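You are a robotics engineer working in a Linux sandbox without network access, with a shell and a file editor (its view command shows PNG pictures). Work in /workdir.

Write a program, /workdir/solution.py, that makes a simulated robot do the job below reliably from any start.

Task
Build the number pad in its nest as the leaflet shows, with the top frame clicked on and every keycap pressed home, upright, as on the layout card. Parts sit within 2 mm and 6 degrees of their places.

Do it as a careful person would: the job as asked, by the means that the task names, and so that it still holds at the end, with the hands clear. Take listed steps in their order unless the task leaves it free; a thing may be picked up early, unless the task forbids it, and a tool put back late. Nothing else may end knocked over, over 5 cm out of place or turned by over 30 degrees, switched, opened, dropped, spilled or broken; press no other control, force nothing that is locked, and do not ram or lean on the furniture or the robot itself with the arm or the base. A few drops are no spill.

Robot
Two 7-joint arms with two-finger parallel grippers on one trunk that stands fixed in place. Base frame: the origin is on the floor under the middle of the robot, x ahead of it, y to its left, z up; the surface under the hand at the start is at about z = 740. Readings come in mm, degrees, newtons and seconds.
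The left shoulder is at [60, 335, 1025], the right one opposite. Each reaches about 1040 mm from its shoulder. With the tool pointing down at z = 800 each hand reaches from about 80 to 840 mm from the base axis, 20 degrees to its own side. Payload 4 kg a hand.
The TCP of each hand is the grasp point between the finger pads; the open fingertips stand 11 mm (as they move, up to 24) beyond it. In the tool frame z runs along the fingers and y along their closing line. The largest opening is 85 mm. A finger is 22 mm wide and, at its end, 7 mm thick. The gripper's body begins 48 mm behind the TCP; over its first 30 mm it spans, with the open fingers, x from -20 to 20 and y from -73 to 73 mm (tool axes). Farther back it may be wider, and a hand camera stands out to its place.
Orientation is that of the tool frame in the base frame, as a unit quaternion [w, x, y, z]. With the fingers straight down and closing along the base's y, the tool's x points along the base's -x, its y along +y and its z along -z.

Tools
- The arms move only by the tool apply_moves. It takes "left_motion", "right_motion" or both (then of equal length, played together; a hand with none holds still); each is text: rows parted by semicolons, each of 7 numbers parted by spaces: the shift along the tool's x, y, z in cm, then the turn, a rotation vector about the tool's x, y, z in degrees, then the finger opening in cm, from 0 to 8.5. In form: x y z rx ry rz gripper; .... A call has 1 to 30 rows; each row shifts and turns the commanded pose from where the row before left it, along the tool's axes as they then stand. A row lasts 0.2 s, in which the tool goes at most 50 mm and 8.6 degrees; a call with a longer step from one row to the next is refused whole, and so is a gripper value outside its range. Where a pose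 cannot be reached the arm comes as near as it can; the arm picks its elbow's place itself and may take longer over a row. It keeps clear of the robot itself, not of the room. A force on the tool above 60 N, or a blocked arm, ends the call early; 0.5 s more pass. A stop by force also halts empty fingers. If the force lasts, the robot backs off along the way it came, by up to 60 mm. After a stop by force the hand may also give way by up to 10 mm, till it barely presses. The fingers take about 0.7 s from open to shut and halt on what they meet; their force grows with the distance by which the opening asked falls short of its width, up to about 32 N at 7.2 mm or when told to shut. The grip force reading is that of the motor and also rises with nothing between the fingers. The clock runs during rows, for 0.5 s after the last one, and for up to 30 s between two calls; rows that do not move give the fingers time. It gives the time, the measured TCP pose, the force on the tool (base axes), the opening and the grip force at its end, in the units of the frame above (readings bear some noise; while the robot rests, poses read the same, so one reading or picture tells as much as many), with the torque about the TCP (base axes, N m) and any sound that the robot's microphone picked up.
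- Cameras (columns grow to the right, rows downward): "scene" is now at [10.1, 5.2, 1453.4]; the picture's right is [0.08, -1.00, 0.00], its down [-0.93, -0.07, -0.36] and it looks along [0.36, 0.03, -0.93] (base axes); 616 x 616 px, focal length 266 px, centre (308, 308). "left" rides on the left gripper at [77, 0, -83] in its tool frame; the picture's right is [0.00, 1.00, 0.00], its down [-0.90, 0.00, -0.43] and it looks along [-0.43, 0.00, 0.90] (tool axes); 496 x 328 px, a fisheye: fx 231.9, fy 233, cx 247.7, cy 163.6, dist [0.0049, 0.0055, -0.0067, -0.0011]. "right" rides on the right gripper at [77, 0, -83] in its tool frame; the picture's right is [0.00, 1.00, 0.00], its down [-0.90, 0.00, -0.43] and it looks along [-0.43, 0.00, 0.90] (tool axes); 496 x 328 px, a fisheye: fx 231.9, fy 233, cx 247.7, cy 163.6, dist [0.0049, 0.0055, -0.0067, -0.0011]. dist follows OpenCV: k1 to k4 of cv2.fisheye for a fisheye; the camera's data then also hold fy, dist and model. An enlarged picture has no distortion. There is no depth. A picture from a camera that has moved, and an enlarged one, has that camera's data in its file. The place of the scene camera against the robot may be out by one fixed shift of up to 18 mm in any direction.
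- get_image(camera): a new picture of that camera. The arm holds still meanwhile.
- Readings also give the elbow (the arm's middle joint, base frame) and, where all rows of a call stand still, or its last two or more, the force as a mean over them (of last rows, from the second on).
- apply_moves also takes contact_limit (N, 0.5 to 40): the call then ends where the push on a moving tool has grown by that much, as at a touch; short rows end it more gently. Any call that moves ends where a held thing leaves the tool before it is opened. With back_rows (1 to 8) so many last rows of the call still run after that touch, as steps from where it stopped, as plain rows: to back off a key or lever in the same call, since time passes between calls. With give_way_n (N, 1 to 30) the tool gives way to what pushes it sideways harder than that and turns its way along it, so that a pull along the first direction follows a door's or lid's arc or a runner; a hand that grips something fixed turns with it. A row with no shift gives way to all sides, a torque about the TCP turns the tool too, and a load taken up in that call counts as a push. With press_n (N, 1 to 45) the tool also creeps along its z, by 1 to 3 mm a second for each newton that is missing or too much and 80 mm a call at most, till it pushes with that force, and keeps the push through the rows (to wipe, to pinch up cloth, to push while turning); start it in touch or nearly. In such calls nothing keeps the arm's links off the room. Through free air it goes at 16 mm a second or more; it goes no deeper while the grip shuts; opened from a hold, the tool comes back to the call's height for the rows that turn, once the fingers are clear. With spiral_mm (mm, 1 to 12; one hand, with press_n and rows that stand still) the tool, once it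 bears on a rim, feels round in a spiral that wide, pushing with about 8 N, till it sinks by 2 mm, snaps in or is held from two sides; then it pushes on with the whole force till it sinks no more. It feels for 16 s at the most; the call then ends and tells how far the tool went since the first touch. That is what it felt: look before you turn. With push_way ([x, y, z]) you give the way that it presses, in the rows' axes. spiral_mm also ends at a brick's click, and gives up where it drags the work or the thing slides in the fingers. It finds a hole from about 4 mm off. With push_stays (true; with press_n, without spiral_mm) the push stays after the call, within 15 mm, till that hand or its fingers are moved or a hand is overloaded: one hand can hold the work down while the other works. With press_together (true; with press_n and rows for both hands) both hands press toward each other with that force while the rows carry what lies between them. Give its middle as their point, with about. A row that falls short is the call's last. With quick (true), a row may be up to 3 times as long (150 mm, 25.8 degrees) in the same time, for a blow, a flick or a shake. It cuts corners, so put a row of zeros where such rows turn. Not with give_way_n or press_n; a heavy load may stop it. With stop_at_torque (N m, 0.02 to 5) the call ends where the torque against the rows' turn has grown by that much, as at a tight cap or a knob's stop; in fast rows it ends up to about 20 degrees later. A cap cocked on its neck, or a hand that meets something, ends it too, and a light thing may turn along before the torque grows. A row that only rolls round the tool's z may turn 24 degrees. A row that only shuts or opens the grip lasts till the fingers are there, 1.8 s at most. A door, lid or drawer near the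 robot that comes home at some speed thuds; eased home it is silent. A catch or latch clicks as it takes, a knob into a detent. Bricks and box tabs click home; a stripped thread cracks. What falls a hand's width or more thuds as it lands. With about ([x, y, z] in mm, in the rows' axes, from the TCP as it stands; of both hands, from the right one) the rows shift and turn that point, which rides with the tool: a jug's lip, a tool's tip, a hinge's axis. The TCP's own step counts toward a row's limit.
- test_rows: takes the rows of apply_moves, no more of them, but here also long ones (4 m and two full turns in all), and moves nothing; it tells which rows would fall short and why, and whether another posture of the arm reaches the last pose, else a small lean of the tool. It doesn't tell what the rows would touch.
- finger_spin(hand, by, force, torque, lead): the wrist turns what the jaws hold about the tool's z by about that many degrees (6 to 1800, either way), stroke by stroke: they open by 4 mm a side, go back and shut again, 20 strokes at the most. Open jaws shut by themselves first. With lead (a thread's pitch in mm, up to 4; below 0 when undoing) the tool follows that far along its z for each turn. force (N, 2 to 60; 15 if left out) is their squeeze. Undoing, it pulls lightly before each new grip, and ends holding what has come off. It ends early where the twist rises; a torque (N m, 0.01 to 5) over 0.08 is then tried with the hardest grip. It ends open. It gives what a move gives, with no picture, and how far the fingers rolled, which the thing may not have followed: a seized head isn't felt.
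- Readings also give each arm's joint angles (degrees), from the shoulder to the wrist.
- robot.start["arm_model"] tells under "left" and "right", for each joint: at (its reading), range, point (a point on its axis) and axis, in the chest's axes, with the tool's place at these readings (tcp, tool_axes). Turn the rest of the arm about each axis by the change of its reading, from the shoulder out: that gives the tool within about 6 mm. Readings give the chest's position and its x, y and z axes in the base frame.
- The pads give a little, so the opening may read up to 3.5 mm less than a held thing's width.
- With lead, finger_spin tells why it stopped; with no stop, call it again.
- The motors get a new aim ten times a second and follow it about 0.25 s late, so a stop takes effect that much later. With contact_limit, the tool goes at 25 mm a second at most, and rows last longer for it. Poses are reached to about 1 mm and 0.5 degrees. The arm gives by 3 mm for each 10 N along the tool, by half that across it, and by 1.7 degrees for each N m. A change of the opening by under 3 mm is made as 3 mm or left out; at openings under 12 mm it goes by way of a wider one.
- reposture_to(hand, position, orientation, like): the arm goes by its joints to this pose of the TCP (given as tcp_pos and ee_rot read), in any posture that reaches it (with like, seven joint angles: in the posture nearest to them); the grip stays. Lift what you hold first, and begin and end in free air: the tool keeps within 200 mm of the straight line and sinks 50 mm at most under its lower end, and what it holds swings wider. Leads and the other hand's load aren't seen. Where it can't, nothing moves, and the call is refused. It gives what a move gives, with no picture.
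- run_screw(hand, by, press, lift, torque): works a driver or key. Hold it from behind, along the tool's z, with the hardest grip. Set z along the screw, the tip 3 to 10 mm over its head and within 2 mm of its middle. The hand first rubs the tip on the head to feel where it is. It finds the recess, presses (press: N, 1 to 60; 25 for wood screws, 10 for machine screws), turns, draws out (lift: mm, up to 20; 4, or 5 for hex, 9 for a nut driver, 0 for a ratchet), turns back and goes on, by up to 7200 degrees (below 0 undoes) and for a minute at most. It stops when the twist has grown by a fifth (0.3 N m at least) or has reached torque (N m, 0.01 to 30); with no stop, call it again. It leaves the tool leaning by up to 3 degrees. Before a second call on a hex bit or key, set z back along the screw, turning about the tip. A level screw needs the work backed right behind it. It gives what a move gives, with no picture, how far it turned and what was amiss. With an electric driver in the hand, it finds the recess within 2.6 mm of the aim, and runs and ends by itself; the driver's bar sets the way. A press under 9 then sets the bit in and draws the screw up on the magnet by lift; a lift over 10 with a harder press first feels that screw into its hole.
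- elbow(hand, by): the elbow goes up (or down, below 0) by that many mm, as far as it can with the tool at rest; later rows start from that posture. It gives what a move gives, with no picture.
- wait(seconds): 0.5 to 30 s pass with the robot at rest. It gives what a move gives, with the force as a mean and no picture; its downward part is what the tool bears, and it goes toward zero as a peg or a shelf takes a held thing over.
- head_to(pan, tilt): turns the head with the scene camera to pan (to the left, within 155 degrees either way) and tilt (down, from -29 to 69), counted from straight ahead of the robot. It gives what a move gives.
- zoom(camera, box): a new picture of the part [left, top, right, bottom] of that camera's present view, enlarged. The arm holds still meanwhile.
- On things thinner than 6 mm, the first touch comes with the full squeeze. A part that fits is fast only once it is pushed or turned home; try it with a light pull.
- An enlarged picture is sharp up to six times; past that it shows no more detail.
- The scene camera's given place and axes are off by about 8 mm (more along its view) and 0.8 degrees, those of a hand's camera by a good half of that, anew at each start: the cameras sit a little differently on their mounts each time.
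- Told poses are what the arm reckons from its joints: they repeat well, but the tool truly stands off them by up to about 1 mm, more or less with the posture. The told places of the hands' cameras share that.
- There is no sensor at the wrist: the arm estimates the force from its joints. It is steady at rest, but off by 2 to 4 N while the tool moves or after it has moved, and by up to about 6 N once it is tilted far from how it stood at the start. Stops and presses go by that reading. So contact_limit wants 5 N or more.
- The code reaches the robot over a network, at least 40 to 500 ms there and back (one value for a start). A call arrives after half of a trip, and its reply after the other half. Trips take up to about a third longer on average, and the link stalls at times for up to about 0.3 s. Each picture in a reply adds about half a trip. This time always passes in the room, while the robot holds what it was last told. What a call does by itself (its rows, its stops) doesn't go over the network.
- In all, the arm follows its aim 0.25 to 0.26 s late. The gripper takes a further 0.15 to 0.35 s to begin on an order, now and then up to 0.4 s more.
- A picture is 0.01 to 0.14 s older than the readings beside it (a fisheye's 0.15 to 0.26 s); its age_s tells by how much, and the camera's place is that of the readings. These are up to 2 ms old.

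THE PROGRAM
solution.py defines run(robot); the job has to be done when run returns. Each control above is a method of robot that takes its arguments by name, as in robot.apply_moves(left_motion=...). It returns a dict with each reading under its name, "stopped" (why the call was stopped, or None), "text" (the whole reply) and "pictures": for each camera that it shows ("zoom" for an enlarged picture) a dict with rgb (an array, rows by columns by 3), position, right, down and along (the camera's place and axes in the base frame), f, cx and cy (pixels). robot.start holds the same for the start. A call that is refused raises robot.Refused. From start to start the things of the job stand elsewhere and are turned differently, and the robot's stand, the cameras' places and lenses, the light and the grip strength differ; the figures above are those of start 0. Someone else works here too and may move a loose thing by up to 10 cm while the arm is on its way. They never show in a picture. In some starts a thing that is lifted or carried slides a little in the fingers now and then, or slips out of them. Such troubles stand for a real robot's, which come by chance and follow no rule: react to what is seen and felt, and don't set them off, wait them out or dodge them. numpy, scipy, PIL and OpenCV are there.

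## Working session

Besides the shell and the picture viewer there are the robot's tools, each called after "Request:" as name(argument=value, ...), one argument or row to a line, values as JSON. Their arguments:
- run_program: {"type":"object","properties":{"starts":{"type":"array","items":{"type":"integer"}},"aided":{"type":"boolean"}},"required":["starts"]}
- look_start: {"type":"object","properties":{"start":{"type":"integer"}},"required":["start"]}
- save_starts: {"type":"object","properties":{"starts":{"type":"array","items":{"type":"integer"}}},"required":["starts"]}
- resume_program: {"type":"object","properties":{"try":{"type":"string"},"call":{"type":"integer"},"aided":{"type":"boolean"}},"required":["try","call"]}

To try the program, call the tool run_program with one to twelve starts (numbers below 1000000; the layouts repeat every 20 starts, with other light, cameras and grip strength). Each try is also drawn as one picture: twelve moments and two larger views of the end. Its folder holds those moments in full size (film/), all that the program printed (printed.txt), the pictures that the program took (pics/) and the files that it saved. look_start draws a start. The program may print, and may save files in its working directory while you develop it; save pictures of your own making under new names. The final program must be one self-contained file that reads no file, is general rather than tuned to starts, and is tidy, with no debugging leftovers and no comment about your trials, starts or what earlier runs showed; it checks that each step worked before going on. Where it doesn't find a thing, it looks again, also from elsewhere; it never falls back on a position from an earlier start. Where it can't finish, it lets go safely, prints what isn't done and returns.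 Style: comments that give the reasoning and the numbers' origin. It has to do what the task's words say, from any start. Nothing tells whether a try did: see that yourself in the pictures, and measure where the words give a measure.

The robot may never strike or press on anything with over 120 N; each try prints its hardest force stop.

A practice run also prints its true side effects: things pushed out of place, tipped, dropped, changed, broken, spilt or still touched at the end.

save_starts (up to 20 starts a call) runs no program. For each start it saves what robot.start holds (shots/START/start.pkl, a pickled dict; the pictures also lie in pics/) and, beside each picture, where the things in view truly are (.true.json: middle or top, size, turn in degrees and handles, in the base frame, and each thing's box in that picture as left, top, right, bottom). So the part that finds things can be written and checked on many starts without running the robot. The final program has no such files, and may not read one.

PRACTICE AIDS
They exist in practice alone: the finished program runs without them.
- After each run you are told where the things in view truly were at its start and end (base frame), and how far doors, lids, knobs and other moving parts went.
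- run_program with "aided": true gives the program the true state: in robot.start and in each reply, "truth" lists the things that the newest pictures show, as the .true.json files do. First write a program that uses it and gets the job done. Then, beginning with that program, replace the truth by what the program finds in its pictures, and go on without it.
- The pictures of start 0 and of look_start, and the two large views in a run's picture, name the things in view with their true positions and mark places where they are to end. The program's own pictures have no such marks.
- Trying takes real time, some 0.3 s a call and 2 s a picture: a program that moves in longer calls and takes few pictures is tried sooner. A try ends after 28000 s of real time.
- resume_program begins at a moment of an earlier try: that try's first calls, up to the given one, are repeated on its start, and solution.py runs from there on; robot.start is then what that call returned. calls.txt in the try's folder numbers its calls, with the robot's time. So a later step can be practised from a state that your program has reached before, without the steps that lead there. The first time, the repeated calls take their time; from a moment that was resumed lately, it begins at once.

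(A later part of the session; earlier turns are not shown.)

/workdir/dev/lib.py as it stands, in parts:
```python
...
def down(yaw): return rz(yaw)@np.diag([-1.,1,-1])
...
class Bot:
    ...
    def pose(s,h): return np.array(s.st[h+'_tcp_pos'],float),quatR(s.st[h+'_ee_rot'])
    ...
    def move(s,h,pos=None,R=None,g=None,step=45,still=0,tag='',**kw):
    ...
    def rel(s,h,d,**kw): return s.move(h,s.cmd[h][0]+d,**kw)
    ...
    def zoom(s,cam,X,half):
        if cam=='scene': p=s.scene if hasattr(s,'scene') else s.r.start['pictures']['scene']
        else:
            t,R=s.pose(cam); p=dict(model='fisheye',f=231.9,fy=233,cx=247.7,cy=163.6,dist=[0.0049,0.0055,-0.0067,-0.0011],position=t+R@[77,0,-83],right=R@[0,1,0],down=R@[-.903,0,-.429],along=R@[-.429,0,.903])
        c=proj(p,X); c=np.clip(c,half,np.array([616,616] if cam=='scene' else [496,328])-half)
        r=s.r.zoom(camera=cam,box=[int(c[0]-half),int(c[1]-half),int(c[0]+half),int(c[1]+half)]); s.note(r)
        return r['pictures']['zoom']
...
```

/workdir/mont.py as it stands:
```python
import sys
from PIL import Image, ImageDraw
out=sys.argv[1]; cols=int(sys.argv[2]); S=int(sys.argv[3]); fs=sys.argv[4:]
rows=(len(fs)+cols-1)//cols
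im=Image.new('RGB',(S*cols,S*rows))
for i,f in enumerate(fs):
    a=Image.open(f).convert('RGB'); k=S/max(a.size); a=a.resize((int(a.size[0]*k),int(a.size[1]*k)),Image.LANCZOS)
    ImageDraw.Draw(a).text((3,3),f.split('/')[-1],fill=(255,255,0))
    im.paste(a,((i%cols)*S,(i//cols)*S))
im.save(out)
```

```bash
cd /workdir; ls -ld --time-style=full-iso runs/* | tail -2;  D=$(ls -d runs/*_start0 | tail -1); cut -c1-300 $D/printed.txt | sed 's/  */ /g; s/err \[[^]]*\] \[[^]]*\]//; s/stopped in row.*/STOP/' | grep -v '^ t=' | head -64; P=$D/pics;  python3 mont.py pics/a.png 6 300 $P/*zoom.png
```

```text
drwxr-xr-x 4 agent agent 4096 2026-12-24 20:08:05.874469586 +0000 runs/007_start0
drwxr-xr-x 4 agent agent 4096 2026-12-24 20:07:53.938469082 +0000 runs/007_start20
grip t=6.0 l pos [378. 255.2 774.4]  F [1.6, -1.1, -0.2] open 57.1 0.0 j7 131.2 
grip t=8.8 l pos [378. 255.2 774.5]  F [1.6, -1.1, 0.0] open 56.7 8.7 j7 131.2 
grip t=11.2 l pos [378. 255.2 774.6]  F [1.6, -1.1, 0.2] open 56.7 18.1 j7 131.2 
 TRUTH green membrane [377.0, 259.0, 757.0] -73.0 0 [757.0, 758.0]
set t=20.2 l pos [410.2 24.3 775.9]  F [0.0, -0.8, 1.8] open 50.4 0.0 j7 123.2 STOP
 TRUTH green membrane [377.0, 259.0, 757.0] -73.0 0 [757.0, 758.0]
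grip t=30.8 l pos [403.9 170.8 773.8]  F [0.9, -2.5, -0.4] open 56.7 9.8 j7 122.7 
grip t=33.0 l pos [403.9 170.8 773.9]  F [0.9, -2.5, -0.2] open 56.7 18.6 j7 122.7 
 TRUTH blue dome sheet [410.0, 25.0, 785.0] -90.0 0 [783.0, 787.0]
set t=40.7 l pos [410.8 25.4 774.6]  F [1.8, -0.3, 0.2] open 56.7 18.0 j7 122.0 STOP
 TRUTH blue dome sheet [410.0, 26.0, 757.0] -90.0 0 [755.0, 759.0]
grip t=52.0 l pos [354.4 338.3 776.4]  F [1.8, -0.7, -0.4] open 62.8 30.6 j7 142.1 
 TRUTH top frame [409.0, 25.0, 785.0] -90.0 1 [780.0, 790.0]
set t=61.4 l pos [410.5 24.7 781.5]  F [0.2, -0.1, -0.7] open 62.8 30.8 j7 122.9 STOP
 TRUTH top frame [410.0, 25.0, 767.0] -90.0 0 [762.0, 771.0]
press t=72.6 l pos [410.6 24.2 793.7]  F [-3.4, 5.6, 29.5] open 0.0 22.4 j7 122.4 ['heard: snap']
grip t=79.6 l pos [496.7 110.8 777.2]  F [0.7, 0.1, -0.4] open 16.0 28.9 j7 130.4 
 TRUTH zero keycap [372.0, 45.0, 784.0] -90.0 1 [775.0, 793.0]
set t=86.5 l pos [372.4 44.1 801.6]  F [1.8, -0.1, 0.5] open 16.0 28.7 j7 119.4 STOP
 TRUTH zero keycap [373.0, 44.0, 773.0] -90.0 1 [764.0, 782.0]
 TRUTH zero keycap [373.0, 44.0, 773.0] -90.0 0 [764.0, 782.0]
touch t=95.4 l pos [372. 44. 805.6]  F [-0.2, -0.2, 0.1] open 0.0 22.1 j7 119.4 STOP
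press6 t=98.1 l pos [372.7 43.6 805.4]  F [-0.7, -0.2, 6.1] open 0.0 22.0 j7 119.4 
press10 t=100.7 l pos [372.5 43.6 804.3]  F [0.1, 0.1, 7.7] open 0.0 21.7 j7 119.1 ['heard: snap']
press15 t=103.3 l pos [372.7 43.5 804.1]  F [-1.0, 1.1, 14.6] open 0.0 22.4 j7 119.0 
press20 t=106.0 l pos [373. 43.5 803.9]  F [-2.4, 2.4, 20.7] open 0.0 22.0 j7 119.0 
press25 t=108.7 l pos [373. 43.5 803.8]  F [-3.1, 3.2, 25.1] open 0.0 21.8 j7 118.9 
 TRUTH zero keycap [374.0, 44.0, 772.0] -90.0 0 [763.0, 781.0]
grip t=117.0 l pos [507.6 65.9 779. ]  F [1.6, 0.6, 0.1] open 15.5 27.1 j7 93.4 
 TRUTH nine keycap [372.0, 25.0, 782.0] 90.0 2 [773.0, 791.0]
set t=124.3 l pos [372.3 24.4 805.8]  F [0.7, 1.3, 2.9] open 15.5 27.3 j7 117.0 STOP
 TRUTH nine keycap [373.0, 24.0, 775.0] 90.0 2 [766.0, 784.0]
 TRUTH nine keycap [373.0, 26.0, 772.0] 90.0 0 [763.0, 781.0]
touch t=133.7 l pos [372.5 24. 804.5]  F [2.0, 0.7, 1.8] open 0.0 22.0 j7 116.7 STOP
press6 t=136.4 l pos [372.5 24. 804.1]  F [1.1, 0.1, 6.6] open 0.0 21.9 j7 116.6 
press10 t=139.1 l pos [372.7 23.7 804. ]  F [2.0, 0.6, 9.0] open 0.0 21.9 j7 116.4 
press15 t=141.8 l pos [372.8 23.1 803.7]  F [1.3, 1.4, 15.0] open 0.0 22.2 j7 116.4 
press20 t=144.4 l pos [373.3 22.7 803.4]  F [0.0, 1.6, 20.9] open 0.0 22.3 j7 116.4 
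press25 t=147.1 l pos [373.3 22.3 803.4]  F [0.6, 2.7, 24.8] open 0.0 22.4 j7 116.2 
 TRUTH nine keycap [374.0, 25.0, 772.0] 90.0 0 [763.0, 781.0]
```

View /workdir/pics/a.png

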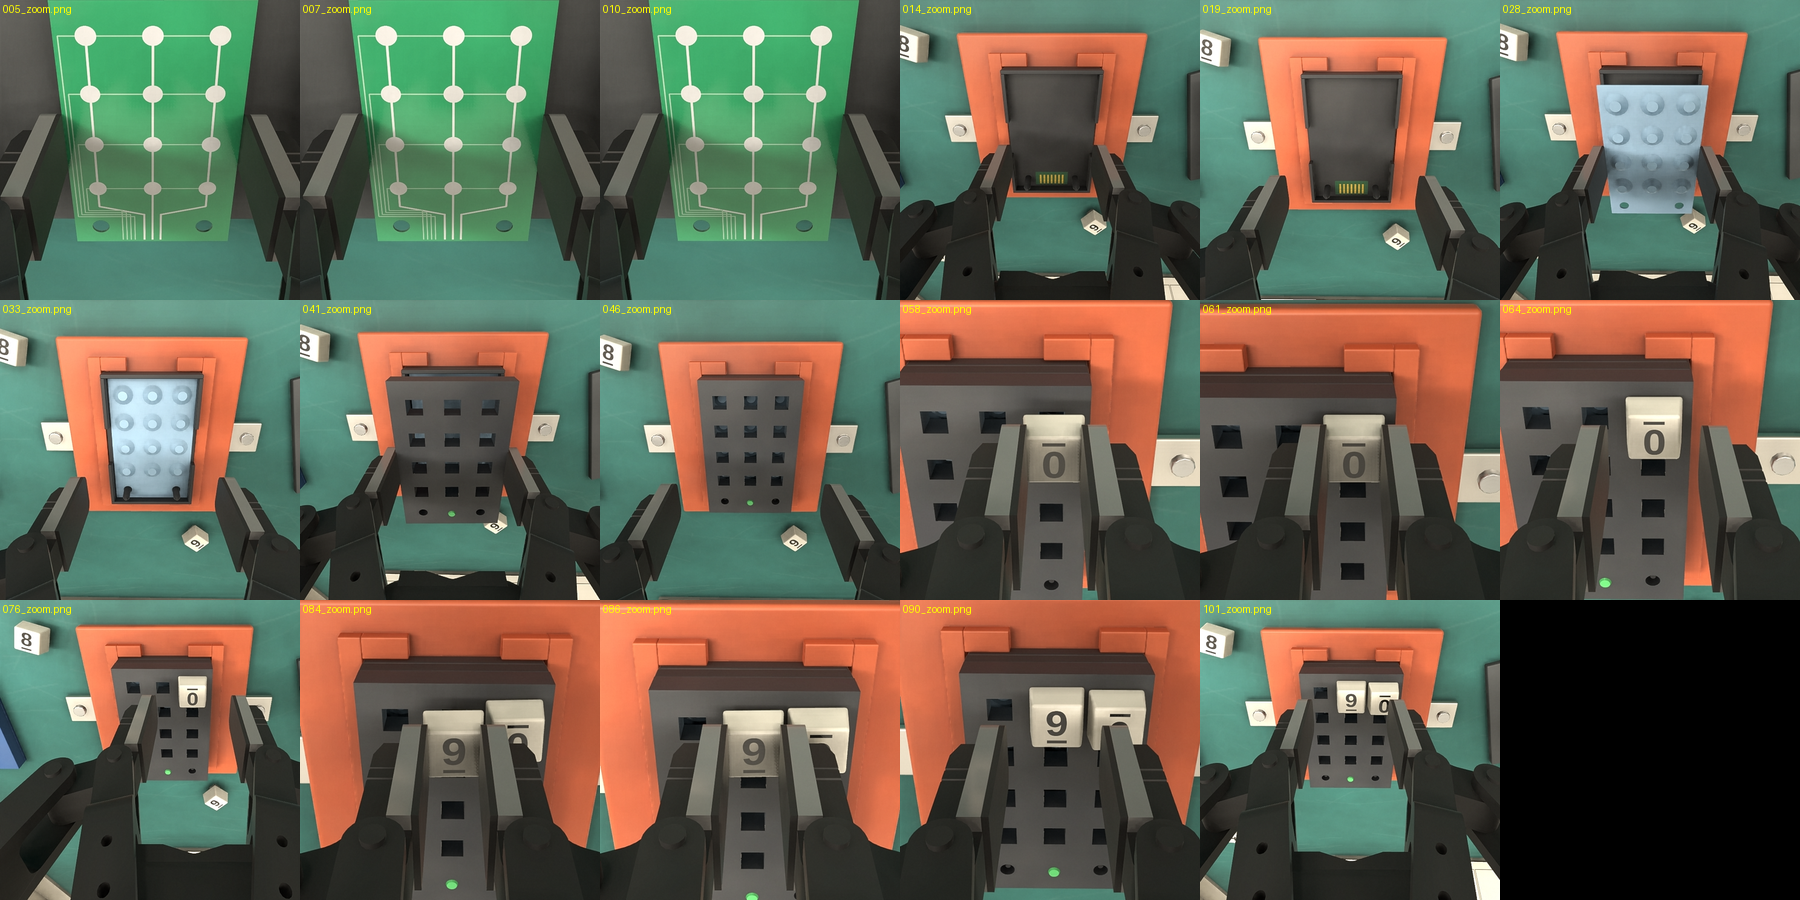

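```bash
cd /workdir; for D in runs/007_start0 runs/007_start20; do cut -c1-400 $D/printed.txt | sed 's/  */ /g; s/err \[[^]]*\] \[[^]]*\]//' | head -9; grep -c snap $D/printed.txt; head -14 $D/calls.txt | tr '\n' ';'; done
```

```text
 t=2.1 l pos [378.3 255. 809.5]  F [1.7, -1.1, -0.9] open 65.1 0.0 j7 134.2 
 t=4.0 l pos [377.9 255.2 774.3]  F [1.7, -1.1, -0.3] open 65.1 0.1 j7 131.2 
grip t=6.0 l pos [378. 255.2 774.4]  F [1.6, -1.1, -0.2] open 57.1 0.0 j7 131.2 
grip t=8.8 l pos [378. 255.2 774.5]  F [1.6, -1.1, 0.0] open 56.7 8.7 j7 131.2 
grip t=11.2 l pos [378. 255.2 774.6]  F [1.6, -1.1, 0.2] open 56.7 18.1 j7 131.2 
 t=13.4 l pos [378. 255.4 798.6]  F [0.6, -1.1, -1.0] open 50.4 0.1 j7 134.3 stopped in row 3 (left hand): the held thing left the tool; 
 t=16.7 l pos [410. 25. 799.7]  F [1.1, 0.1, 0.0] open 50.4 0.0 j7 124.3 
 TRUTH green membrane [377.0, 259.0, 757.0] -73.0 0 [757.0, 758.0]
set t=20.2 l pos [410.2 24.3 775.9]  F [0.0, -0.8, 1.8] open 50.4 0.0 j7 123.2 stopped in row 11 (left hand): the force on the tool changed 
2
1 2.1 s apply_moves;2 4.0 s apply_moves;3 6.0 s apply_moves;4 6.4 s zoom;5 8.8 s apply_moves;6 9.2 s zoom;7 11.2 s apply_moves;8 11.6 s zoom;9 13.4 s apply_moves;10 16.7 s apply_moves;11 17.1 s zoom;12 20.2 s apply_moves;13 22.1 s apply_moves;14 23.6 s apply_moves; t=1.8 l pos [377.3 255.3 809.3]  F [0.5, 1.6, 2.5] open 65.1 0.1 j7 133.1 
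 t=3.5 l pos [377.8 254.8 774. ]  F [1.2, 1.4, 2.3] open 65.1 0.0 j7 130.0 
grip t=5.3 l pos [377.8 254.8 774. ]  F [1.2, 1.3, 2.3] open 57.3 0.2 j7 130.0 
grip t=7.1 l pos [377.8 254.8 774. ]  F [1.2, 1.4, 2.4] open 56.9 7.8 j7 130.0 
grip t=9.2 l pos [377.8 254.8 774.1]  F [1.2, 1.4, 2.6] open 56.9 22.0 j7 130.0 
 t=10.5 l pos [378. 254.8 793.2]  F [0.2, 0.5, 0.7] open 50.3 0.0 j7 132.7 stopped in row 3 (left hand): the held thing left the tool; 
 t=13.6 l pos [410.4 24.9 800.2]  F [1.1, 2.0, 2.0] open 50.3 0.0 j7 123.4 
 TRUTH green membrane [378.0, 257.0, 757.0] -73.0 0 [757.0, 758.0]
set t=16.9 l pos [410.9 24.5 775.9]  F [1.1, 2.2, 2.9] open 50.3 0.1 j7 122.3 stopped in row 11 (left hand): the force on the tool changed 
2
1 1.8 s apply_moves;2 3.5 s apply_moves;3 5.3 s apply_moves;4 5.5 s zoom;5 7.1 s apply_moves;6 7.2 s zoom;7 9.2 s apply_moves;8 9.4 s zoom;9 10.5 s apply_moves;10 13.6 s apply_moves;11 13.8 s zoom;12 16.9 s apply_moves;13 18.5 s apply_moves;14 19.8 s apply_moves;
```

```bash
cd /workdir
cat > dev/e5.py <<'EOF'
def tip(g): return float(np.interp(g,[0,18,30,57,70,85],[23.7,24,23.5,19.5,16.1,11]))
def run(robot):
    b=Bot(robot)
    nm='green membrane'; w=57
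    combos=[(754.5,54.5),(752.5,54.5),(750,54.5),(752.5,52),(754.5,52),(750,52),(752.5,48)]
    k=int(b.truth[nm]['centre'][0])%7
    b.rep=lambda *a,**k:None
    for zt,g in combos[k:]+combos[:k]:
        t=b.truth[nm]; M=np.array(t['centre']); 
        if M[2]<756 or t['tilt']>3: break
        b.move('left',M*[1,1,0]+[0,0,800],down(t['yaw']+90),g=w+8)
        b.move('left',M*[1,1,0]+[0,0,zt+tip(w)],step=15,still=1)
        z=b.pose('left')[0][2]
        b.move('left',g=g,still=3,tag='grip'); o=(b.st['left_opening'],b.st['left_finger_force'])
        r=b.rel('left',[0,0,30],step=10); s1=r['stopped']
        if not s1:
            r=b.rel('left',[0,-20,0],step=10); s1=r['stopped']
        o2=(b.st['left_opening'],b.st['left_finger_force'])
        b.zoom('left',b.pose('left')[0]+[0,0,-20],130); t2=b.truth[nm]
        print('RES',zt,g,'tip %.1f'%(z-19.5),o,o2,(s1 or '')[:55],np.array(t2['centre'])-M,t2['tilt'])
        if not s1:
            b.move('left',M*[1,1,0]+[0,0,zt+tip(w)+0.5],step=15,still=1) if False else None
            b.rel('left',[0,20,0],step=20); b.rel('left',[0,0,-29.5],step=10)
            b.move('left',g=65,still=2)
EOF
cat dev/lib.py dev/e5.py > solution.py
```

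```text
(no output)
```

Request:
run_program(
  starts=[0,3,6,11],
  aided=true,
)

```text
start 0: the program ran to its end; ended at 92 s after 63 calls; force stops 0; side effects: none; picture: runs/008_start0/film.png
truly, at the start (base frame, mm): green membrane middle [378.0, 255.0, 757.0], turned -73.0 degrees; blue dome sheet middle [404.0, 170.0, 759.0], turned -73.0 degrees; top frame middle [353.0, 339.0, 761.0], turned -73.0 degrees; seven keycap middle [306.0, -148.0, 749.0], turned -71.0 degrees; eight keycap middle [347.0, -63.0, 749.0], turned 72.0 degrees; nine keycap middle [508.0, 66.0, 749.0], turned 140.0 degrees; four keycap middle [277.0, -225.0, 749.0], turned -160.0 degrees; five keycap middle [299.0, -2.0, 749.0], turned 108.0 degrees; six keycap middle [508.0, -313.0, 749.0], turned 91.0 degrees; one keycap middle [553.0, -93.0, 749.0], turned 171.0 degrees; two keycap middle [540.0, -145.0, 749.0], turned 114.0 degrees; three keycap middle [500.0, -171.0, 749.0], turned 121.0 degrees; zero keycap middle [497.0, 111.0, 749.0], turned -83.0 degrees; delete keycap middle [326.0, -353.0, 749.0], turned -156.0 degrees; enter keycap middle [285.0, -352.0, 749.0], turned -146.0 degrees; keycap carrier middle [410.0, -190.0, 745.0], turned -90.0 degrees
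truly, at the end (base frame, mm): green membrane middle [385.0, 232.0, 757.0], turned -73.0 degrees; blue dome sheet middle [407.0, 158.0, 759.0], turned -73.0 degrees; top frame middle [356.0, 327.0, 761.0], turned -73.0 degrees; seven keycap middle [306.0, -148.0, 749.0], turned -71.0 degrees; eight keycap middle [347.0, -63.0, 749.0], turned 72.0 degrees; nine keycap middle [508.0, 66.0, 749.0], turned 140.0 degrees; four keycap middle [277.0, -225.0, 749.0], turned -160.0 degrees; five keycap middle [299.0, -2.0, 749.0], turned 108.0 degrees; six keycap middle [508.0, -313.0, 749.0], turned 91.0 degrees; one keycap middle [553.0, -93.0, 749.0], turned 171.0 degrees; two keycap middle [540.0, -145.0, 749.0], turned 114.0 degrees; three keycap middle [500.0, -171.0, 749.0], turned 121.0 degrees; zero keycap middle [497.0, 111.0, 749.0], turned -83.0 degrees; delete keycap middle [326.0, -353.0, 749.0], turned -156.0 degrees; enter keycap middle [285.0, -352.0, 749.0], turned -146.0 degrees; parts rest middle [382.0, 242.0, 748.0], turned -73.0 degrees
RES 754.5 54.5 tip 754.7 (56.7, 6.4) (56.7, 6.3)  [  1. -20.  30.] 1
RES 752.5 54.5 tip 755.0 (56.5, 4.1) (55.2, 0.0)  [  1.  17. -30.] 0
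RES 750 54.5 tip 745.6 (56.7, 7.8) (56.7, 7.3)  [  0. -21.  30.] 0
RES 752.5 52 tip 754.9 (53.1, 5.5) (51.7, 0.0)  [  1.  15. -30.] 0
RES 754.5 52 tip 754.5 (56.7, 15.1) (56.7, 15.1)  [  0. -19.  30.] 0
RES 750 52 tip 754.4 (54.4, 5.8) (52.1, 0.1)  [  4.   5. -30.] 0
RES 752.5 48 tip 752.9 (56.7, 31.3) (56.7, 31.5)  [  0. -20.  30.] 0

start 3: the program ran to its end; ended at 73 s after 59 calls; force stops 0; side effects: none; picture: runs/008_start3/film.png
truly, at the start (base frame, mm): green membrane middle [576.0, 240.0, 757.0], turned -81.0 degrees; blue dome sheet middle [590.0, 153.0, 759.0], turned -81.0 degrees; top frame middle [563.0, 327.0, 761.0], turned -81.0 degrees; seven keycap middle [623.0, -132.0, 749.0], turned 145.0 degrees; eight keycap middle [342.0, -336.0, 749.0], turned 143.0 degrees; nine keycap middle [478.0, 94.0, 749.0], turned -180.0 degrees; four keycap middle [574.0, -125.0, 749.0], turned 12.0 degrees; five keycap middle [480.0, -376.0, 749.0], turned -135.0 degrees; six keycap middle [433.0, 100.0, 749.0], turned 34.0 degrees; one keycap middle [347.0, -279.0, 749.0], turned 93.0 degrees; two keycap middle [370.0, 37.0, 749.0], turned -118.0 degrees; three keycap middle [620.0, -184.0, 749.0], turned 134.0 degrees; zero keycap middle [618.0, 44.0, 749.0], turned 65.0 degrees; delete keycap middle [395.0, -23.0, 749.0], turned 1.0 degrees; enter keycap middle [621.0, -7.0, 749.0], turned -150.0 degrees; keycap carrier middle [510.0, -240.0, 745.0], turned -90.0 degrees
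truly, at the end (base frame, mm): green membrane middle [580.0, 223.0, 757.0], turned -82.0 degrees; blue dome sheet middle [591.0, 146.0, 759.0], turned -81.0 degrees; top frame middle [565.0, 320.0, 761.0], turned -81.0 degrees; seven keycap middle [623.0, -132.0, 749.0], turned 145.0 degrees; eight keycap middle [342.0, -336.0, 749.0], turned 143.0 degrees; nine keycap middle [478.0, 94.0, 749.0], turned -180.0 degrees; four keycap middle [574.0, -125.0, 749.0], turned 12.0 degrees; five keycap middle [480.0, -376.0, 749.0], turned -135.0 degrees; six keycap middle [433.0, 100.0, 749.0], turned 34.0 degrees; one keycap middle [347.0, -279.0, 749.0], turned 93.0 degrees; two keycap middle [370.0, 37.0, 749.0], turned -118.0 degrees; three keycap middle [620.0, -184.0, 749.0], turned 134.0 degrees; zero keycap middle [618.0, 44.0, 749.0], turned 65.0 degrees; delete keycap middle [395.0, -23.0, 749.0], turned 1.0 degrees; enter keycap middle [621.0, -7.0, 749.0], turned -150.0 degrees; parts rest middle [578.0, 233.0, 748.0], turned -81.0 degrees
RES 750 54.5 tip 749.9 (56.8, 5.8) (56.8, 6.3)  [  0. -21.  30.] 0
RES 752.5 52 tip 754.8 (53.1, 2.7) (52.5, 0.2)  [  3.  17. -30.] 0
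RES 754.5 52 tip 754.1 (56.8, 16.1) (56.8, 16.4)  [  1. -20.  30.] 0
RES 750 52 tip 754.5 (53.1, 4.0) (51.9, 0.1)  [  1.   9. -30.] 0
RES 752.5 48 tip 753.0 (56.8, 31.8) (46.1, 0.2) stopped in row 3 (left hand): the held thing left the t [-1. -1.  0.] 0
RES 754.5 54.5 tip 754.7 (55.1, 1.1) (54.8, 0.1)  [ 0. -1.  0.] 0
RES 752.5 54.5 tip 752.5 (56.8, 8.7) (56.8, 9.1)  [  0. -20.  30.] 1

start 6: the program ran to its end; ended at 72 s after 63 calls; force stops 0; side effects: none; picture: runs/008_start6/film.png
truly, at the start (base frame, mm): green membrane middle [468.0, 198.0, 757.0], turned -93.0 degrees; blue dome sheet middle [464.0, 110.0, 759.0], turned -93.0 degrees; top frame middle [472.0, 286.0, 761.0], turned -93.0 degrees; seven keycap middle [315.0, -208.0, 749.0], turned 39.0 degrees; eight keycap middle [311.0, -143.0, 749.0], turned 83.0 degrees; nine keycap middle [297.0, -279.0, 749.0], turned -157.0 degrees; four keycap middle [304.0, -56.0, 749.0], turned 131.0 degrees; five keycap middle [562.0, -63.0, 749.0], turned 142.0 degrees; six keycap middle [282.0, 69.0, 749.0], turned 166.0 degrees; one keycap middle [375.0, -207.0, 749.0], turned 171.0 degrees; two keycap middle [285.0, -383.0, 749.0], turned 143.0 degrees; three keycap middle [567.0, 10.0, 749.0], turned 110.0 degrees; zero keycap middle [524.0, 28.0, 749.0], turned 36.0 degrees; delete keycap middle [569.0, -262.0, 749.0], turned -136.0 degrees; enter keycap middle [533.0, -177.0, 749.0], turned 148.0 degrees; keycap carrier middle [460.0, -290.0, 745.0], turned -90.0 degrees
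truly, at the end (base frame, mm): green membrane middle [470.0, 183.0, 757.0], turned -94.0 degrees; blue dome sheet middle [463.0, 111.0, 759.0], turned -93.0 degrees; top frame middle [472.0, 282.0, 761.0], turned -93.0 degrees; seven keycap middle [315.0, -208.0, 749.0], turned 39.0 degrees; eight keycap middle [311.0, -143.0, 749.0], turned 83.0 degrees; nine keycap middle [297.0, -279.0, 749.0], turned -157.0 degrees; four keycap middle [304.0, -56.0, 749.0], turned 131.0 degrees; five keycap middle [562.0, -63.0, 749.0], turned 142.0 degrees; six keycap middle [282.0, 69.0, 749.0], turned 166.0 degrees; one keycap middle [375.0, -207.0, 749.0], turned 171.0 degrees; two keycap middle [285.0, -383.0, 749.0], turned 143.0 degrees; three keycap middle [567.0, 10.0, 749.0], turned 110.0 degrees; zero keycap middle [524.0, 28.0, 749.0], turned 36.0 degrees; delete keycap middle [569.0, -262.0, 749.0], turned -136.0 degrees; enter keycap middle [533.0, -177.0, 749.0], turned 148.0 degrees; parts rest middle [467.0, 194.0, 748.0], turned -93.0 degrees
RES 752.5 48 tip 752.7 (56.8, 41.3) (56.8, 41.0)  [  0. -20.  30.] 0
RES 754.5 54.5 tip 755.6 (54.8, 1.2) (54.4, 0.1)  [  1.  16. -30.] 0
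RES 752.5 54.5 tip 753.5 (56.8, 6.4) (56.8, 7.2)  [  0. -20.  30.] 0
RES 750 54.5 tip 754.6 (56.0, 4.4) (55.2, 0.0)  [  0.  16. -30.] 0
RES 752.5 52 tip 752.2 (56.8, 24.1) (56.8, 24.2)  [  1. -20.  30.] 1
RES 754.5 52 tip 755.3 (52.4, 2.5) (51.6, 0.2)  [  0.  13. -30.] 0
RES 750 52 tip 749.5 (56.8, 23.9) (56.8, 23.8)  [  1. -20.  31.] 1

start 11: the program ran to its end; ended at 69 s after 63 calls; force stops 0; side effects: none; picture: runs/008_start11/film.png
truly, at the start (base frame, mm): green membrane middle [514.0, 320.0, 757.0], turned -90.0 degrees; blue dome sheet middle [514.0, 232.0, 759.0], turned -90.0 degrees; top frame middle [514.0, 408.0, 761.0], turned -90.0 degrees; seven keycap middle [563.0, -8.0, 749.0], turned -70.0 degrees; eight keycap middle [426.0, 203.0, 749.0], turned -15.0 degrees; nine keycap middle [457.0, -316.0, 749.0], turned 138.0 degrees; four keycap middle [608.0, -279.0, 749.0], turned -44.0 degrees; five keycap middle [400.0, -293.0, 749.0], turned 54.0 degrees; six keycap middle [326.0, -42.0, 749.0], turned 64.0 degrees; one keycap middle [520.0, -27.0, 749.0], turned 68.0 degrees; two keycap middle [631.0, -169.0, 749.0], turned -4.0 degrees; three keycap middle [378.0, 44.0, 749.0], turned -101.0 degrees; zero keycap middle [388.0, -60.0, 749.0], turned 56.0 degrees; delete keycap middle [601.0, -79.0, 749.0], turned -96.0 degrees; enter keycap middle [634.0, -121.0, 749.0], turned 128.0 degrees; keycap carrier middle [510.0, -140.0, 745.0], turned -90.0 degrees
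truly, at the end (base frame, mm): green membrane middle [515.0, 313.0, 757.0], turned -90.0 degrees; blue dome sheet middle [514.0, 229.0, 759.0], turned -90.0 degrees; top frame middle [514.0, 405.0, 761.0], turned -90.0 degrees; seven keycap middle [563.0, -8.0, 749.0], turned -70.0 degrees; eight keycap middle [426.0, 203.0, 749.0], turned -15.0 degrees; nine keycap middle [457.0, -316.0, 749.0], turned 138.0 degrees; four keycap middle [608.0, -279.0, 749.0], turned -44.0 degrees; five keycap middle [400.0, -293.0, 749.0], turned 54.0 degrees; six keycap middle [326.0, -42.0, 749.0], turned 64.0 degrees; one keycap middle [520.0, -27.0, 749.0], turned 68.0 degrees; two keycap middle [631.0, -169.0, 749.0], turned -4.0 degrees; three keycap middle [378.0, 44.0, 749.0], turned -101.0 degrees; zero keycap middle [388.0, -60.0, 749.0], turned 56.0 degrees; delete keycap middle [601.0, -79.0, 749.0], turned -96.0 degrees; enter keycap middle [634.0, -121.0, 749.0], turned 128.0 degrees; parts rest middle [514.0, 317.0, 748.0], turned -90.0 degrees
RES 752.5 52 tip 752.2 (56.8, 16.9) (56.8, 16.0)  [  1. -19.  30.] 1
RES 754.5 52 tip 755.5 (52.4, 2.3) (52.0, 0.1)  [ -1.  15. -30.] 0
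RES 750 52 tip 749.5 (56.4, 15.2) (56.4, 15.2)  [  1. -19.  31.] 0
RES 752.5 48 tip 754.9 (49.3, 4.9) (48.3, 0.1)  [  0.  16. -31.] 0
RES 754.5 54.5 tip 753.8 (56.8, 7.5) (56.8, 7.4)  [  0. -18.  31.] 1
RES 752.5 54.5 tip 754.8 (55.8, 3.8) (54.7, 0.1)  [  0.  17. -31.] 0
RES 750 54.5 tip 749.1 (56.8, 5.7) (56.8, 5.8)  [  0. -19.  30.] 1
```

```bash
cd /workdir; cat > dev/e5.py <<'EOF'
def run(robot):
    b=Bot(robot)
    nm='green membrane'; w=57
    combos=[(754.5,54.5),(752.5,54.5),(750.5,54.5),(754.5,51),(752.5,51),(750.5,51)]*3
    k=int(b.truth[nm]['centre'][0])%6
    b.rep=lambda *a,**k:None
    f=open('res.txt','w')
    t=b.truth[nm]; M=np.array(t['centre']); 
    b.move('left',M*[1,1,0]+[0,0,800],down(t['yaw']+90),g=w+8)
    for zt,g in combos[k:]+combos[:k]:
        if M[2]<756 or t['tilt']>3: break
        b.move('left',M*[1,1,0]+[0,0,zt+19.5],down(t['yaw']+90),g=w+8,step=15,still=1)
        z=b.pose('left')[0][2]
        b.move('left',g=g,still=2,tag='grip'); o=(b.st['left_opening'],b.st['left_finger_force'])
        r=b.rel('left',[0,0,32],step=4); s1=r['stopped']
        o2=(b.st['left_opening'],b.st['left_finger_force'])
        print('RES',zt,g,'tip %.1f'%(z-19.5),o,o2,(s1 or '')[:55],'%.1f'%(b.pose('left')[0][2]-z),file=f,flush=True)
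        if not s1 and o2[0]>56:
            b.rel('left',[0,0,-31.5],step=10)
            b.move('left',g=65,still=1)
        else:
            b.move('left',g=65,still=1)
            b.zoom('left',M,130); t=b.truth[nm]; print('   moved',np.array(t['centre'])-M,t['yaw'],file=f); M=np.array(t['centre'])
EOF
cat dev/lib.py dev/e5.py > solution.py
```

```text
(no output)
```

Request:
run_program(
  starts=[0,20,3,7],
  aided=true,
)

```text
start 0: the program ran to its end; ended at 168 s after 91 calls; force stops 0; side effects: none; picture: runs/009_start0/film.png
truly, at the start (base frame, mm): green membrane middle [378.0, 255.0, 757.0], turned -73.0 degrees; blue dome sheet middle [404.0, 170.0, 759.0], turned -73.0 degrees; top frame middle [353.0, 339.0, 761.0], turned -73.0 degrees; seven keycap middle [306.0, -148.0, 749.0], turned -71.0 degrees; eight keycap middle [347.0, -63.0, 749.0], turned 72.0 degrees; nine keycap middle [508.0, 66.0, 749.0], turned 140.0 degrees; four keycap middle [277.0, -225.0, 749.0], turned -160.0 degrees; five keycap middle [299.0, -2.0, 749.0], turned 108.0 degrees; six keycap middle [508.0, -313.0, 749.0], turned 91.0 degrees; one keycap middle [553.0, -93.0, 749.0], turned 171.0 degrees; two keycap middle [540.0, -145.0, 749.0], turned 114.0 degrees; three keycap middle [500.0, -171.0, 749.0], turned 121.0 degrees; zero keycap middle [497.0, 111.0, 749.0], turned -83.0 degrees; delete keycap middle [326.0, -353.0, 749.0], turned -156.0 degrees; enter keycap middle [285.0, -352.0, 749.0], turned -146.0 degrees; keycap carrier middle [410.0, -190.0, 745.0], turned -90.0 degrees
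truly, at the end (base frame, mm): green membrane middle [377.0, 255.0, 757.0], turned -73.0 degrees; blue dome sheet middle [404.0, 170.0, 759.0], turned -73.0 degrees; top frame middle [353.0, 339.0, 761.0], turned -73.0 degrees; seven keycap middle [306.0, -148.0, 749.0], turned -71.0 degrees; eight keycap middle [347.0, -63.0, 749.0], turned 72.0 degrees; nine keycap middle [508.0, 66.0, 749.0], turned 140.0 degrees; four keycap middle [277.0, -225.0, 749.0], turned -160.0 degrees; five keycap middle [299.0, -2.0, 749.0], turned 108.0 degrees; six keycap middle [508.0, -313.0, 749.0], turned 91.0 degrees; one keycap middle [553.0, -93.0, 749.0], turned 171.0 degrees; two keycap middle [540.0, -145.0, 749.0], turned 114.0 degrees; three keycap middle [500.0, -171.0, 749.0], turned 121.0 degrees; zero keycap middle [497.0, 111.0, 749.0], turned -83.0 degrees; delete keycap middle [326.0, -353.0, 749.0], turned -156.0 degrees; enter keycap middle [285.0, -352.0, 749.0], turned -146.0 degrees; parts rest middle [378.0, 255.0, 748.0], turned -73.0 degrees

start 20: the program ran to its end; ended at 147 s after 91 calls; force stops 0; side effects: none; picture: runs/009_start20/film.png
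truly, at the start (base frame, mm): green membrane middle [378.0, 255.0, 757.0], turned -73.0 degrees; blue dome sheet middle [404.0, 170.0, 759.0], turned -73.0 degrees; top frame middle [353.0, 339.0, 761.0], turned -73.0 degrees; seven keycap middle [306.0, -148.0, 749.0], turned -71.0 degrees; eight keycap middle [347.0, -63.0, 749.0], turned 72.0 degrees; nine keycap middle [508.0, 66.0, 749.0], turned 140.0 degrees; four keycap middle [277.0, -225.0, 749.0], turned -160.0 degrees; five keycap middle [299.0, -2.0, 749.0], turned 108.0 degrees; six keycap middle [508.0, -313.0, 749.0], turned 91.0 degrees; one keycap middle [553.0, -93.0, 749.0], turned 171.0 degrees; two keycap middle [540.0, -145.0, 749.0], turned 114.0 degrees; three keycap middle [500.0, -171.0, 749.0], turned 121.0 degrees; zero keycap middle [497.0, 111.0, 749.0], turned -83.0 degrees; delete keycap middle [326.0, -353.0, 749.0], turned -156.0 degrees; enter keycap middle [285.0, -352.0, 749.0], turned -146.0 degrees; key layout card middle [704.0, -240.0, 873.0], turned -70.0 degrees
truly, at the end (base frame, mm): green membrane middle [377.0, 255.0, 757.0], turned -73.0 degrees; blue dome sheet middle [404.0, 170.0, 759.0], turned -73.0 degrees; top frame middle [353.0, 339.0, 761.0], turned -73.0 degrees; seven keycap middle [306.0, -148.0, 749.0], turned -71.0 degrees; eight keycap middle [347.0, -63.0, 749.0], turned 72.0 degrees; nine keycap middle [508.0, 66.0, 749.0], turned 140.0 degrees; four keycap middle [277.0, -225.0, 749.0], turned -160.0 degrees; five keycap middle [299.0, -2.0, 749.0], turned 108.0 degrees; six keycap middle [508.0, -313.0, 749.0], turned 91.0 degrees; one keycap middle [553.0, -93.0, 749.0], turned 171.0 degrees; two keycap middle [540.0, -145.0, 749.0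], turned 114.0 degrees; three keycap middle [500.0, -171.0, 749.0], turned 121.0 degrees; zero keycap middle [497.0, 111.0, 749.0], turned -83.0 degrees; delete keycap middle [326.0, -353.0, 749.0], turned -156.0 degrees; enter keycap middle [285.0, -352.0, 749.0], turned -146.0 degrees; parts rest middle [378.0, 255.0, 748.0], turned -73.0 degrees

start 3: the program ran to its end; ended at 144 s after 91 calls; force stops 0; side effects: none; picture: runs/009_start3/film.png
truly, at the start (base frame, mm): green membrane middle [576.0, 240.0, 757.0], turned -81.0 degrees; blue dome sheet middle [590.0, 153.0, 759.0], turned -81.0 degrees; top frame middle [563.0, 327.0, 761.0], turned -81.0 degrees; seven keycap middle [623.0, -132.0, 749.0], turned 145.0 degrees; eight keycap middle [342.0, -336.0, 749.0], turned 143.0 degrees; nine keycap middle [478.0, 94.0, 749.0], turned -180.0 degrees; four keycap middle [574.0, -125.0, 749.0], turned 12.0 degrees; five keycap middle [480.0, -376.0, 749.0], turned -135.0 degrees; six keycap middle [433.0, 100.0, 749.0], turned 34.0 degrees; one keycap middle [347.0, -279.0, 749.0], turned 93.0 degrees; two keycap middle [370.0, 37.0, 749.0], turned -118.0 degrees; three keycap middle [620.0, -184.0, 749.0], turned 134.0 degrees; zero keycap middle [618.0, 44.0, 749.0], turned 65.0 degrees; delete keycap middle [395.0, -23.0, 749.0], turned 1.0 degrees; enter keycap middle [621.0, -7.0, 749.0], turned -150.0 degrees; keycap carrier middle [510.0, -240.0, 745.0], turned -90.0 degrees
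truly, at the end (base frame, mm): green membrane middle [575.0, 241.0, 757.0], turned -81.0 degrees; blue dome sheet middle [590.0, 153.0, 759.0], turned -81.0 degrees; top frame middle [563.0, 327.0, 761.0], turned -81.0 degrees; seven keycap middle [623.0, -132.0, 749.0], turned 145.0 degrees; eight keycap middle [342.0, -336.0, 749.0], turned 143.0 degrees; nine keycap middle [478.0, 94.0, 749.0], turned -180.0 degrees; four keycap middle [574.0, -125.0, 749.0], turned 12.0 degrees; five keycap middle [480.0, -376.0, 749.0], turned -135.0 degrees; six keycap middle [433.0, 100.0, 749.0], turned 34.0 degrees; one keycap middle [347.0, -279.0, 749.0], turned 93.0 degrees; two keycap middle [370.0, 37.0, 749.0], turned -118.0 degrees; three keycap middle [620.0, -184.0, 749.0], turned 134.0 degrees; zero keycap middle [618.0, 44.0, 749.0], turned 65.0 degrees; delete keycap middle [395.0, -23.0, 749.0], turned 1.0 degrees; enter keycap middle [621.0, -7.0, 749.0], turned -150.0 degrees; parts rest middle [576.0, 240.0, 748.0], turned -81.0 degrees

start 7: the program ran to its end; ended at 162 s after 91 calls; force stops 0; side effects: none; picture: runs/009_start7/film.png
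truly, at the start (base frame, mm): green membrane middle [431.0, 246.0, 757.0], turned -95.0 degrees; blue dome sheet middle [424.0, 159.0, 759.0], turned -95.0 degrees; top frame middle [439.0, 334.0, 761.0], turned -95.0 degrees; seven keycap middle [610.0, 59.0, 749.0], turned 14.0 degrees; eight keycap middle [364.0, -114.0, 749.0], turned 16.0 degrees; nine keycap middle [643.0, -149.0, 749.0], turned -127.0 degrees; four keycap middle [376.0, 9.0, 749.0], turned 65.0 degrees; five keycap middle [377.0, -224.0, 749.0], turned -146.0 degrees; six keycap middle [575.0, -121.0, 749.0], turned -95.0 degrees; one keycap middle [419.0, -234.0, 749.0], turned -54.0 degrees; two keycap middle [564.0, 148.0, 749.0], turned -30.0 degrees; three keycap middle [615.0, -97.0, 749.0], turned 138.0 degrees; zero keycap middle [403.0, -55.0, 749.0], turned 51.0 degrees; delete keycap middle [441.0, -124.0, 749.0], turned 127.0 degrees; enter keycap middle [632.0, 20.0, 749.0], turned -123.0 degrees; parts rest middle [431.0, 246.0, 748.0], turned -95.0 degrees
truly, at the end (base frame, mm): green membrane middle [429.0, 246.0, 757.0], turned -95.0 degrees; blue dome sheet middle [424.0, 159.0, 759.0], turned -95.0 degrees; top frame middle [439.0, 334.0, 761.0], turned -95.0 degrees; seven keycap middle [610.0, 59.0, 749.0], turned 14.0 degrees; eight keycap middle [364.0, -114.0, 749.0], turned 16.0 degrees; nine keycap middle [643.0, -149.0, 749.0], turned -127.0 degrees; four keycap middle [376.0, 9.0, 749.0], turned 65.0 degrees; five keycap middle [377.0, -224.0, 749.0], turned -146.0 degrees; six keycap middle [575.0, -121.0, 749.0], turned -95.0 degrees; one keycap middle [419.0, -234.0, 749.0], turned -54.0 degrees; two keycap middle [564.0, 148.0, 749.0], turned -30.0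 degrees; three keycap middle [615.0, -97.0, 749.0], turned 138.0 degrees; zero keycap middle [403.0, -55.0, 749.0], turned 51.0 degrees; delete keycap middle [441.0, -124.0, 749.0], turned 127.0 degrees; enter keycap middle [632.0, 20.0, 749.0], turned -123.0 degrees; parts rest middle [431.0, 246.0, 748.0], turned -95.0 degrees
```

```bash
cd /workdir; for D in runs/009_*; do echo $D; cat $(find $D -name res.txt) | cut -c5-; done
```

```text
runs/009_start0
754.5 54.5 tip 754.7 (56.7, 6.4) (56.7, 6.1)  32.0
752.5 54.5 tip 753.0 (56.7, 5.8) (56.7, 6.6)  31.6
750.5 54.5 tip 750.4 (56.7, 5.7) (56.7, 6.0)  32.2
754.5 51 tip 754.4 (56.7, 18.7) (56.7, 18.8)  32.0
752.5 51 tip 752.6 (56.7, 18.9) (56.7, 18.3)  31.7
750.5 51 tip 750.3 (56.7, 18.6) (56.7, 18.2)  31.5
754.5 54.5 tip 754.2 (56.7, 4.9) (56.7, 4.9)  31.9
752.5 54.5 tip 751.9 (56.7, 6.0) (56.7, 5.5)  32.8
750.5 54.5 tip 749.7 (56.7, 5.8) (56.7, 6.1)  32.6
754.5 51 tip 753.9 (56.7, 18.8) (56.7, 18.8)  32.5
752.5 51 tip 751.6 (56.7, 18.1) (56.7, 18.3)  32.3
750.5 51 tip 749.6 (56.7, 18.9) (56.7, 18.6)  31.7
754.5 54.5 tip 753.3 (56.7, 4.8) (56.7, 5.4)  33.1
752.5 54.5 tip 751.7 (56.7, 5.8) (56.7, 6.0)  31.8
750.5 54.5 tip 749.3 (56.7, 5.7) (56.7, 6.7)  31.9
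754.5 51 tip 752.9 (56.7, 18.6) (56.7, 18.6)  32.8
752.5 51 tip 751.5 (56.7, 18.5) (56.7, 19.0)  31.7
750.5 51 tip 748.7 (56.5, 18.7) (56.5, 19.1)  31.9
runs/009_start20
754.5 54.5 tip 754.2 (56.9, 7.9) (56.9, 7.9)  32.3
752.5 54.5 tip 752.3 (56.9, 8.0) (56.9, 7.6)  32.2
750.5 54.5 tip 749.9 (56.9, 4.8) (56.9, 4.5)  31.8
754.5 51 tip 753.8 (56.9, 19.8) (56.9, 19.8)  32.7
752.5 51 tip 751.9 (56.9, 20.4) (56.9, 19.9)  32.3
750.5 51 tip 749.6 (56.6, 20.1) (56.6, 19.8)  32.5
754.5 54.5 tip 753.5 (56.9, 6.2) (56.9, 6.3)  32.3
752.5 54.5 tip 752.0 (56.9, 6.7) (56.9, 7.5)  31.6
750.5 54.5 tip 749.3 (56.9, 4.1) (56.9, 4.2)  32.0
754.5 51 tip 752.9 (56.9, 19.7) (56.9, 19.6)  32.7
752.5 51 tip 751.6 (56.9, 18.9) (56.9, 20.0)  31.8
750.5 51 tip 749.2 (56.6, 19.8) (56.6, 19.8)  32.0
754.5 54.5 tip 753.3 (56.9, 5.6) (56.9, 6.1)  32.3
752.5 54.5 tip 751.3 (56.9, 7.5) (56.9, 7.9)  31.5
750.5 54.5 tip 749.1 (56.6, 4.9) (56.6, 4.7)  32.4
754.5 51 tip 752.7 (56.9, 19.0) (56.9, 19.4)  32.5
752.5 51 tip 750.7 (56.9, 19.8) (56.9, 19.8)  31.9
750.5 51 tip 748.9 (56.6, 19.3) (56.6, 19.5)  31.6
runs/009_start3
754.5 54.5 tip 754.2 (56.8, 6.8) (54.5, 0.0) stopped in row 3 (left hand): the held thing left the t 12.3
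oved [0. 1. 0.] -81.0
752.5 54.5 tip 752.5 (56.8, 6.0) (56.8, 6.0)  31.9
750.5 54.5 tip 750.6 (56.8, 6.6) (56.8, 6.6)  32.4
754.5 51 tip 754.2 (56.8, 18.8) (56.8, 19.1)  32.3
752.5 51 tip 752.5 (56.8, 19.1) (56.8, 19.7)  32.4
750.5 51 tip 750.1 (56.8, 19.3) (56.8, 19.4)  31.9
754.5 54.5 tip 754.1 (56.8, 5.1) (56.8, 5.5)  32.3
752.5 54.5 tip 752.0 (56.8, 5.8) (56.8, 5.9)  32.1
750.5 54.5 tip 750.2 (56.8, 6.0) (56.8, 6.2)  32.0
754.5 51 tip 753.7 (56.8, 18.9) (56.8, 18.6)  32.1
752.5 51 tip 751.7 (56.8, 19.5) (56.8, 19.3)  32.3
750.5 51 tip 749.7 (56.8, 19.2) (56.8, 18.6)  32.3
754.5 54.5 tip 753.1 (56.8, 5.6) (56.8, 5.1)  32.8
752.5 54.5 tip 751.6 (56.8, 6.2) (56.8, 6.4)  32.3
750.5 54.5 tip 749.4 (56.8, 6.0) (56.8, 6.5)  31.9
754.5 51 tip 752.8 (56.8, 19.1) (56.8, 18.9)  32.9
752.5 51 tip 751.2 (56.8, 19.5) (56.8, 19.5)  31.6
750.5 51 tip 749.3 (56.8, 19.2) (56.8, 19.6)  32.3
runs/009_start7
750.5 51 tip 750.7 (56.8, 17.7) (56.8, 17.6)  31.8
754.5 54.5 tip 754.3 (56.8, 4.7) (56.8, 5.3)  32.1
752.5 54.5 tip 752.1 (56.8, 6.0) (56.8, 5.4)  32.5
750.5 54.5 tip 750.1 (56.8, 6.1) (56.8, 5.7)  32.3
754.5 51 tip 754.1 (56.8, 17.8) (56.8, 18.1)  32.0
752.5 51 tip 752.2 (56.8, 18.1) (56.8, 17.9)  32.0
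750.5 51 tip 749.9 (56.4, 17.9) (56.4, 17.8)  32.9
754.5 54.5 tip 753.5 (56.8, 5.0) (56.8, 5.1)  32.7
752.5 54.5 tip 751.9 (56.8, 5.4) (56.8, 5.4)  32.2
750.5 54.5 tip 749.6 (56.8, 6.1) (56.8, 6.3)  32.1
754.5 51 tip 754.2 (56.8, 18.1) (56.8, 18.0)  31.8
752.5 51 tip 751.7 (56.8, 17.9) (56.8, 18.0)  32.1
750.5 51 tip 749.7 (56.8, 18.5) (56.4, 18.2)  31.7
754.5 54.5 tip 753.5 (56.8, 5.0) (56.8, 5.3)  32.1
752.5 54.5 tip 751.0 (56.8, 6.2) (56.8, 5.5)  32.0
750.5 54.5 tip 749.2 (56.4, 5.9) (56.4, 5.5)  32.1
754.5 51 tip 753.1 (56.8, 17.6) (56.8, 18.0)  31.8
752.5 51 tip 750.9 (56.8, 18.4) (56.8, 17.9)  32.1
```

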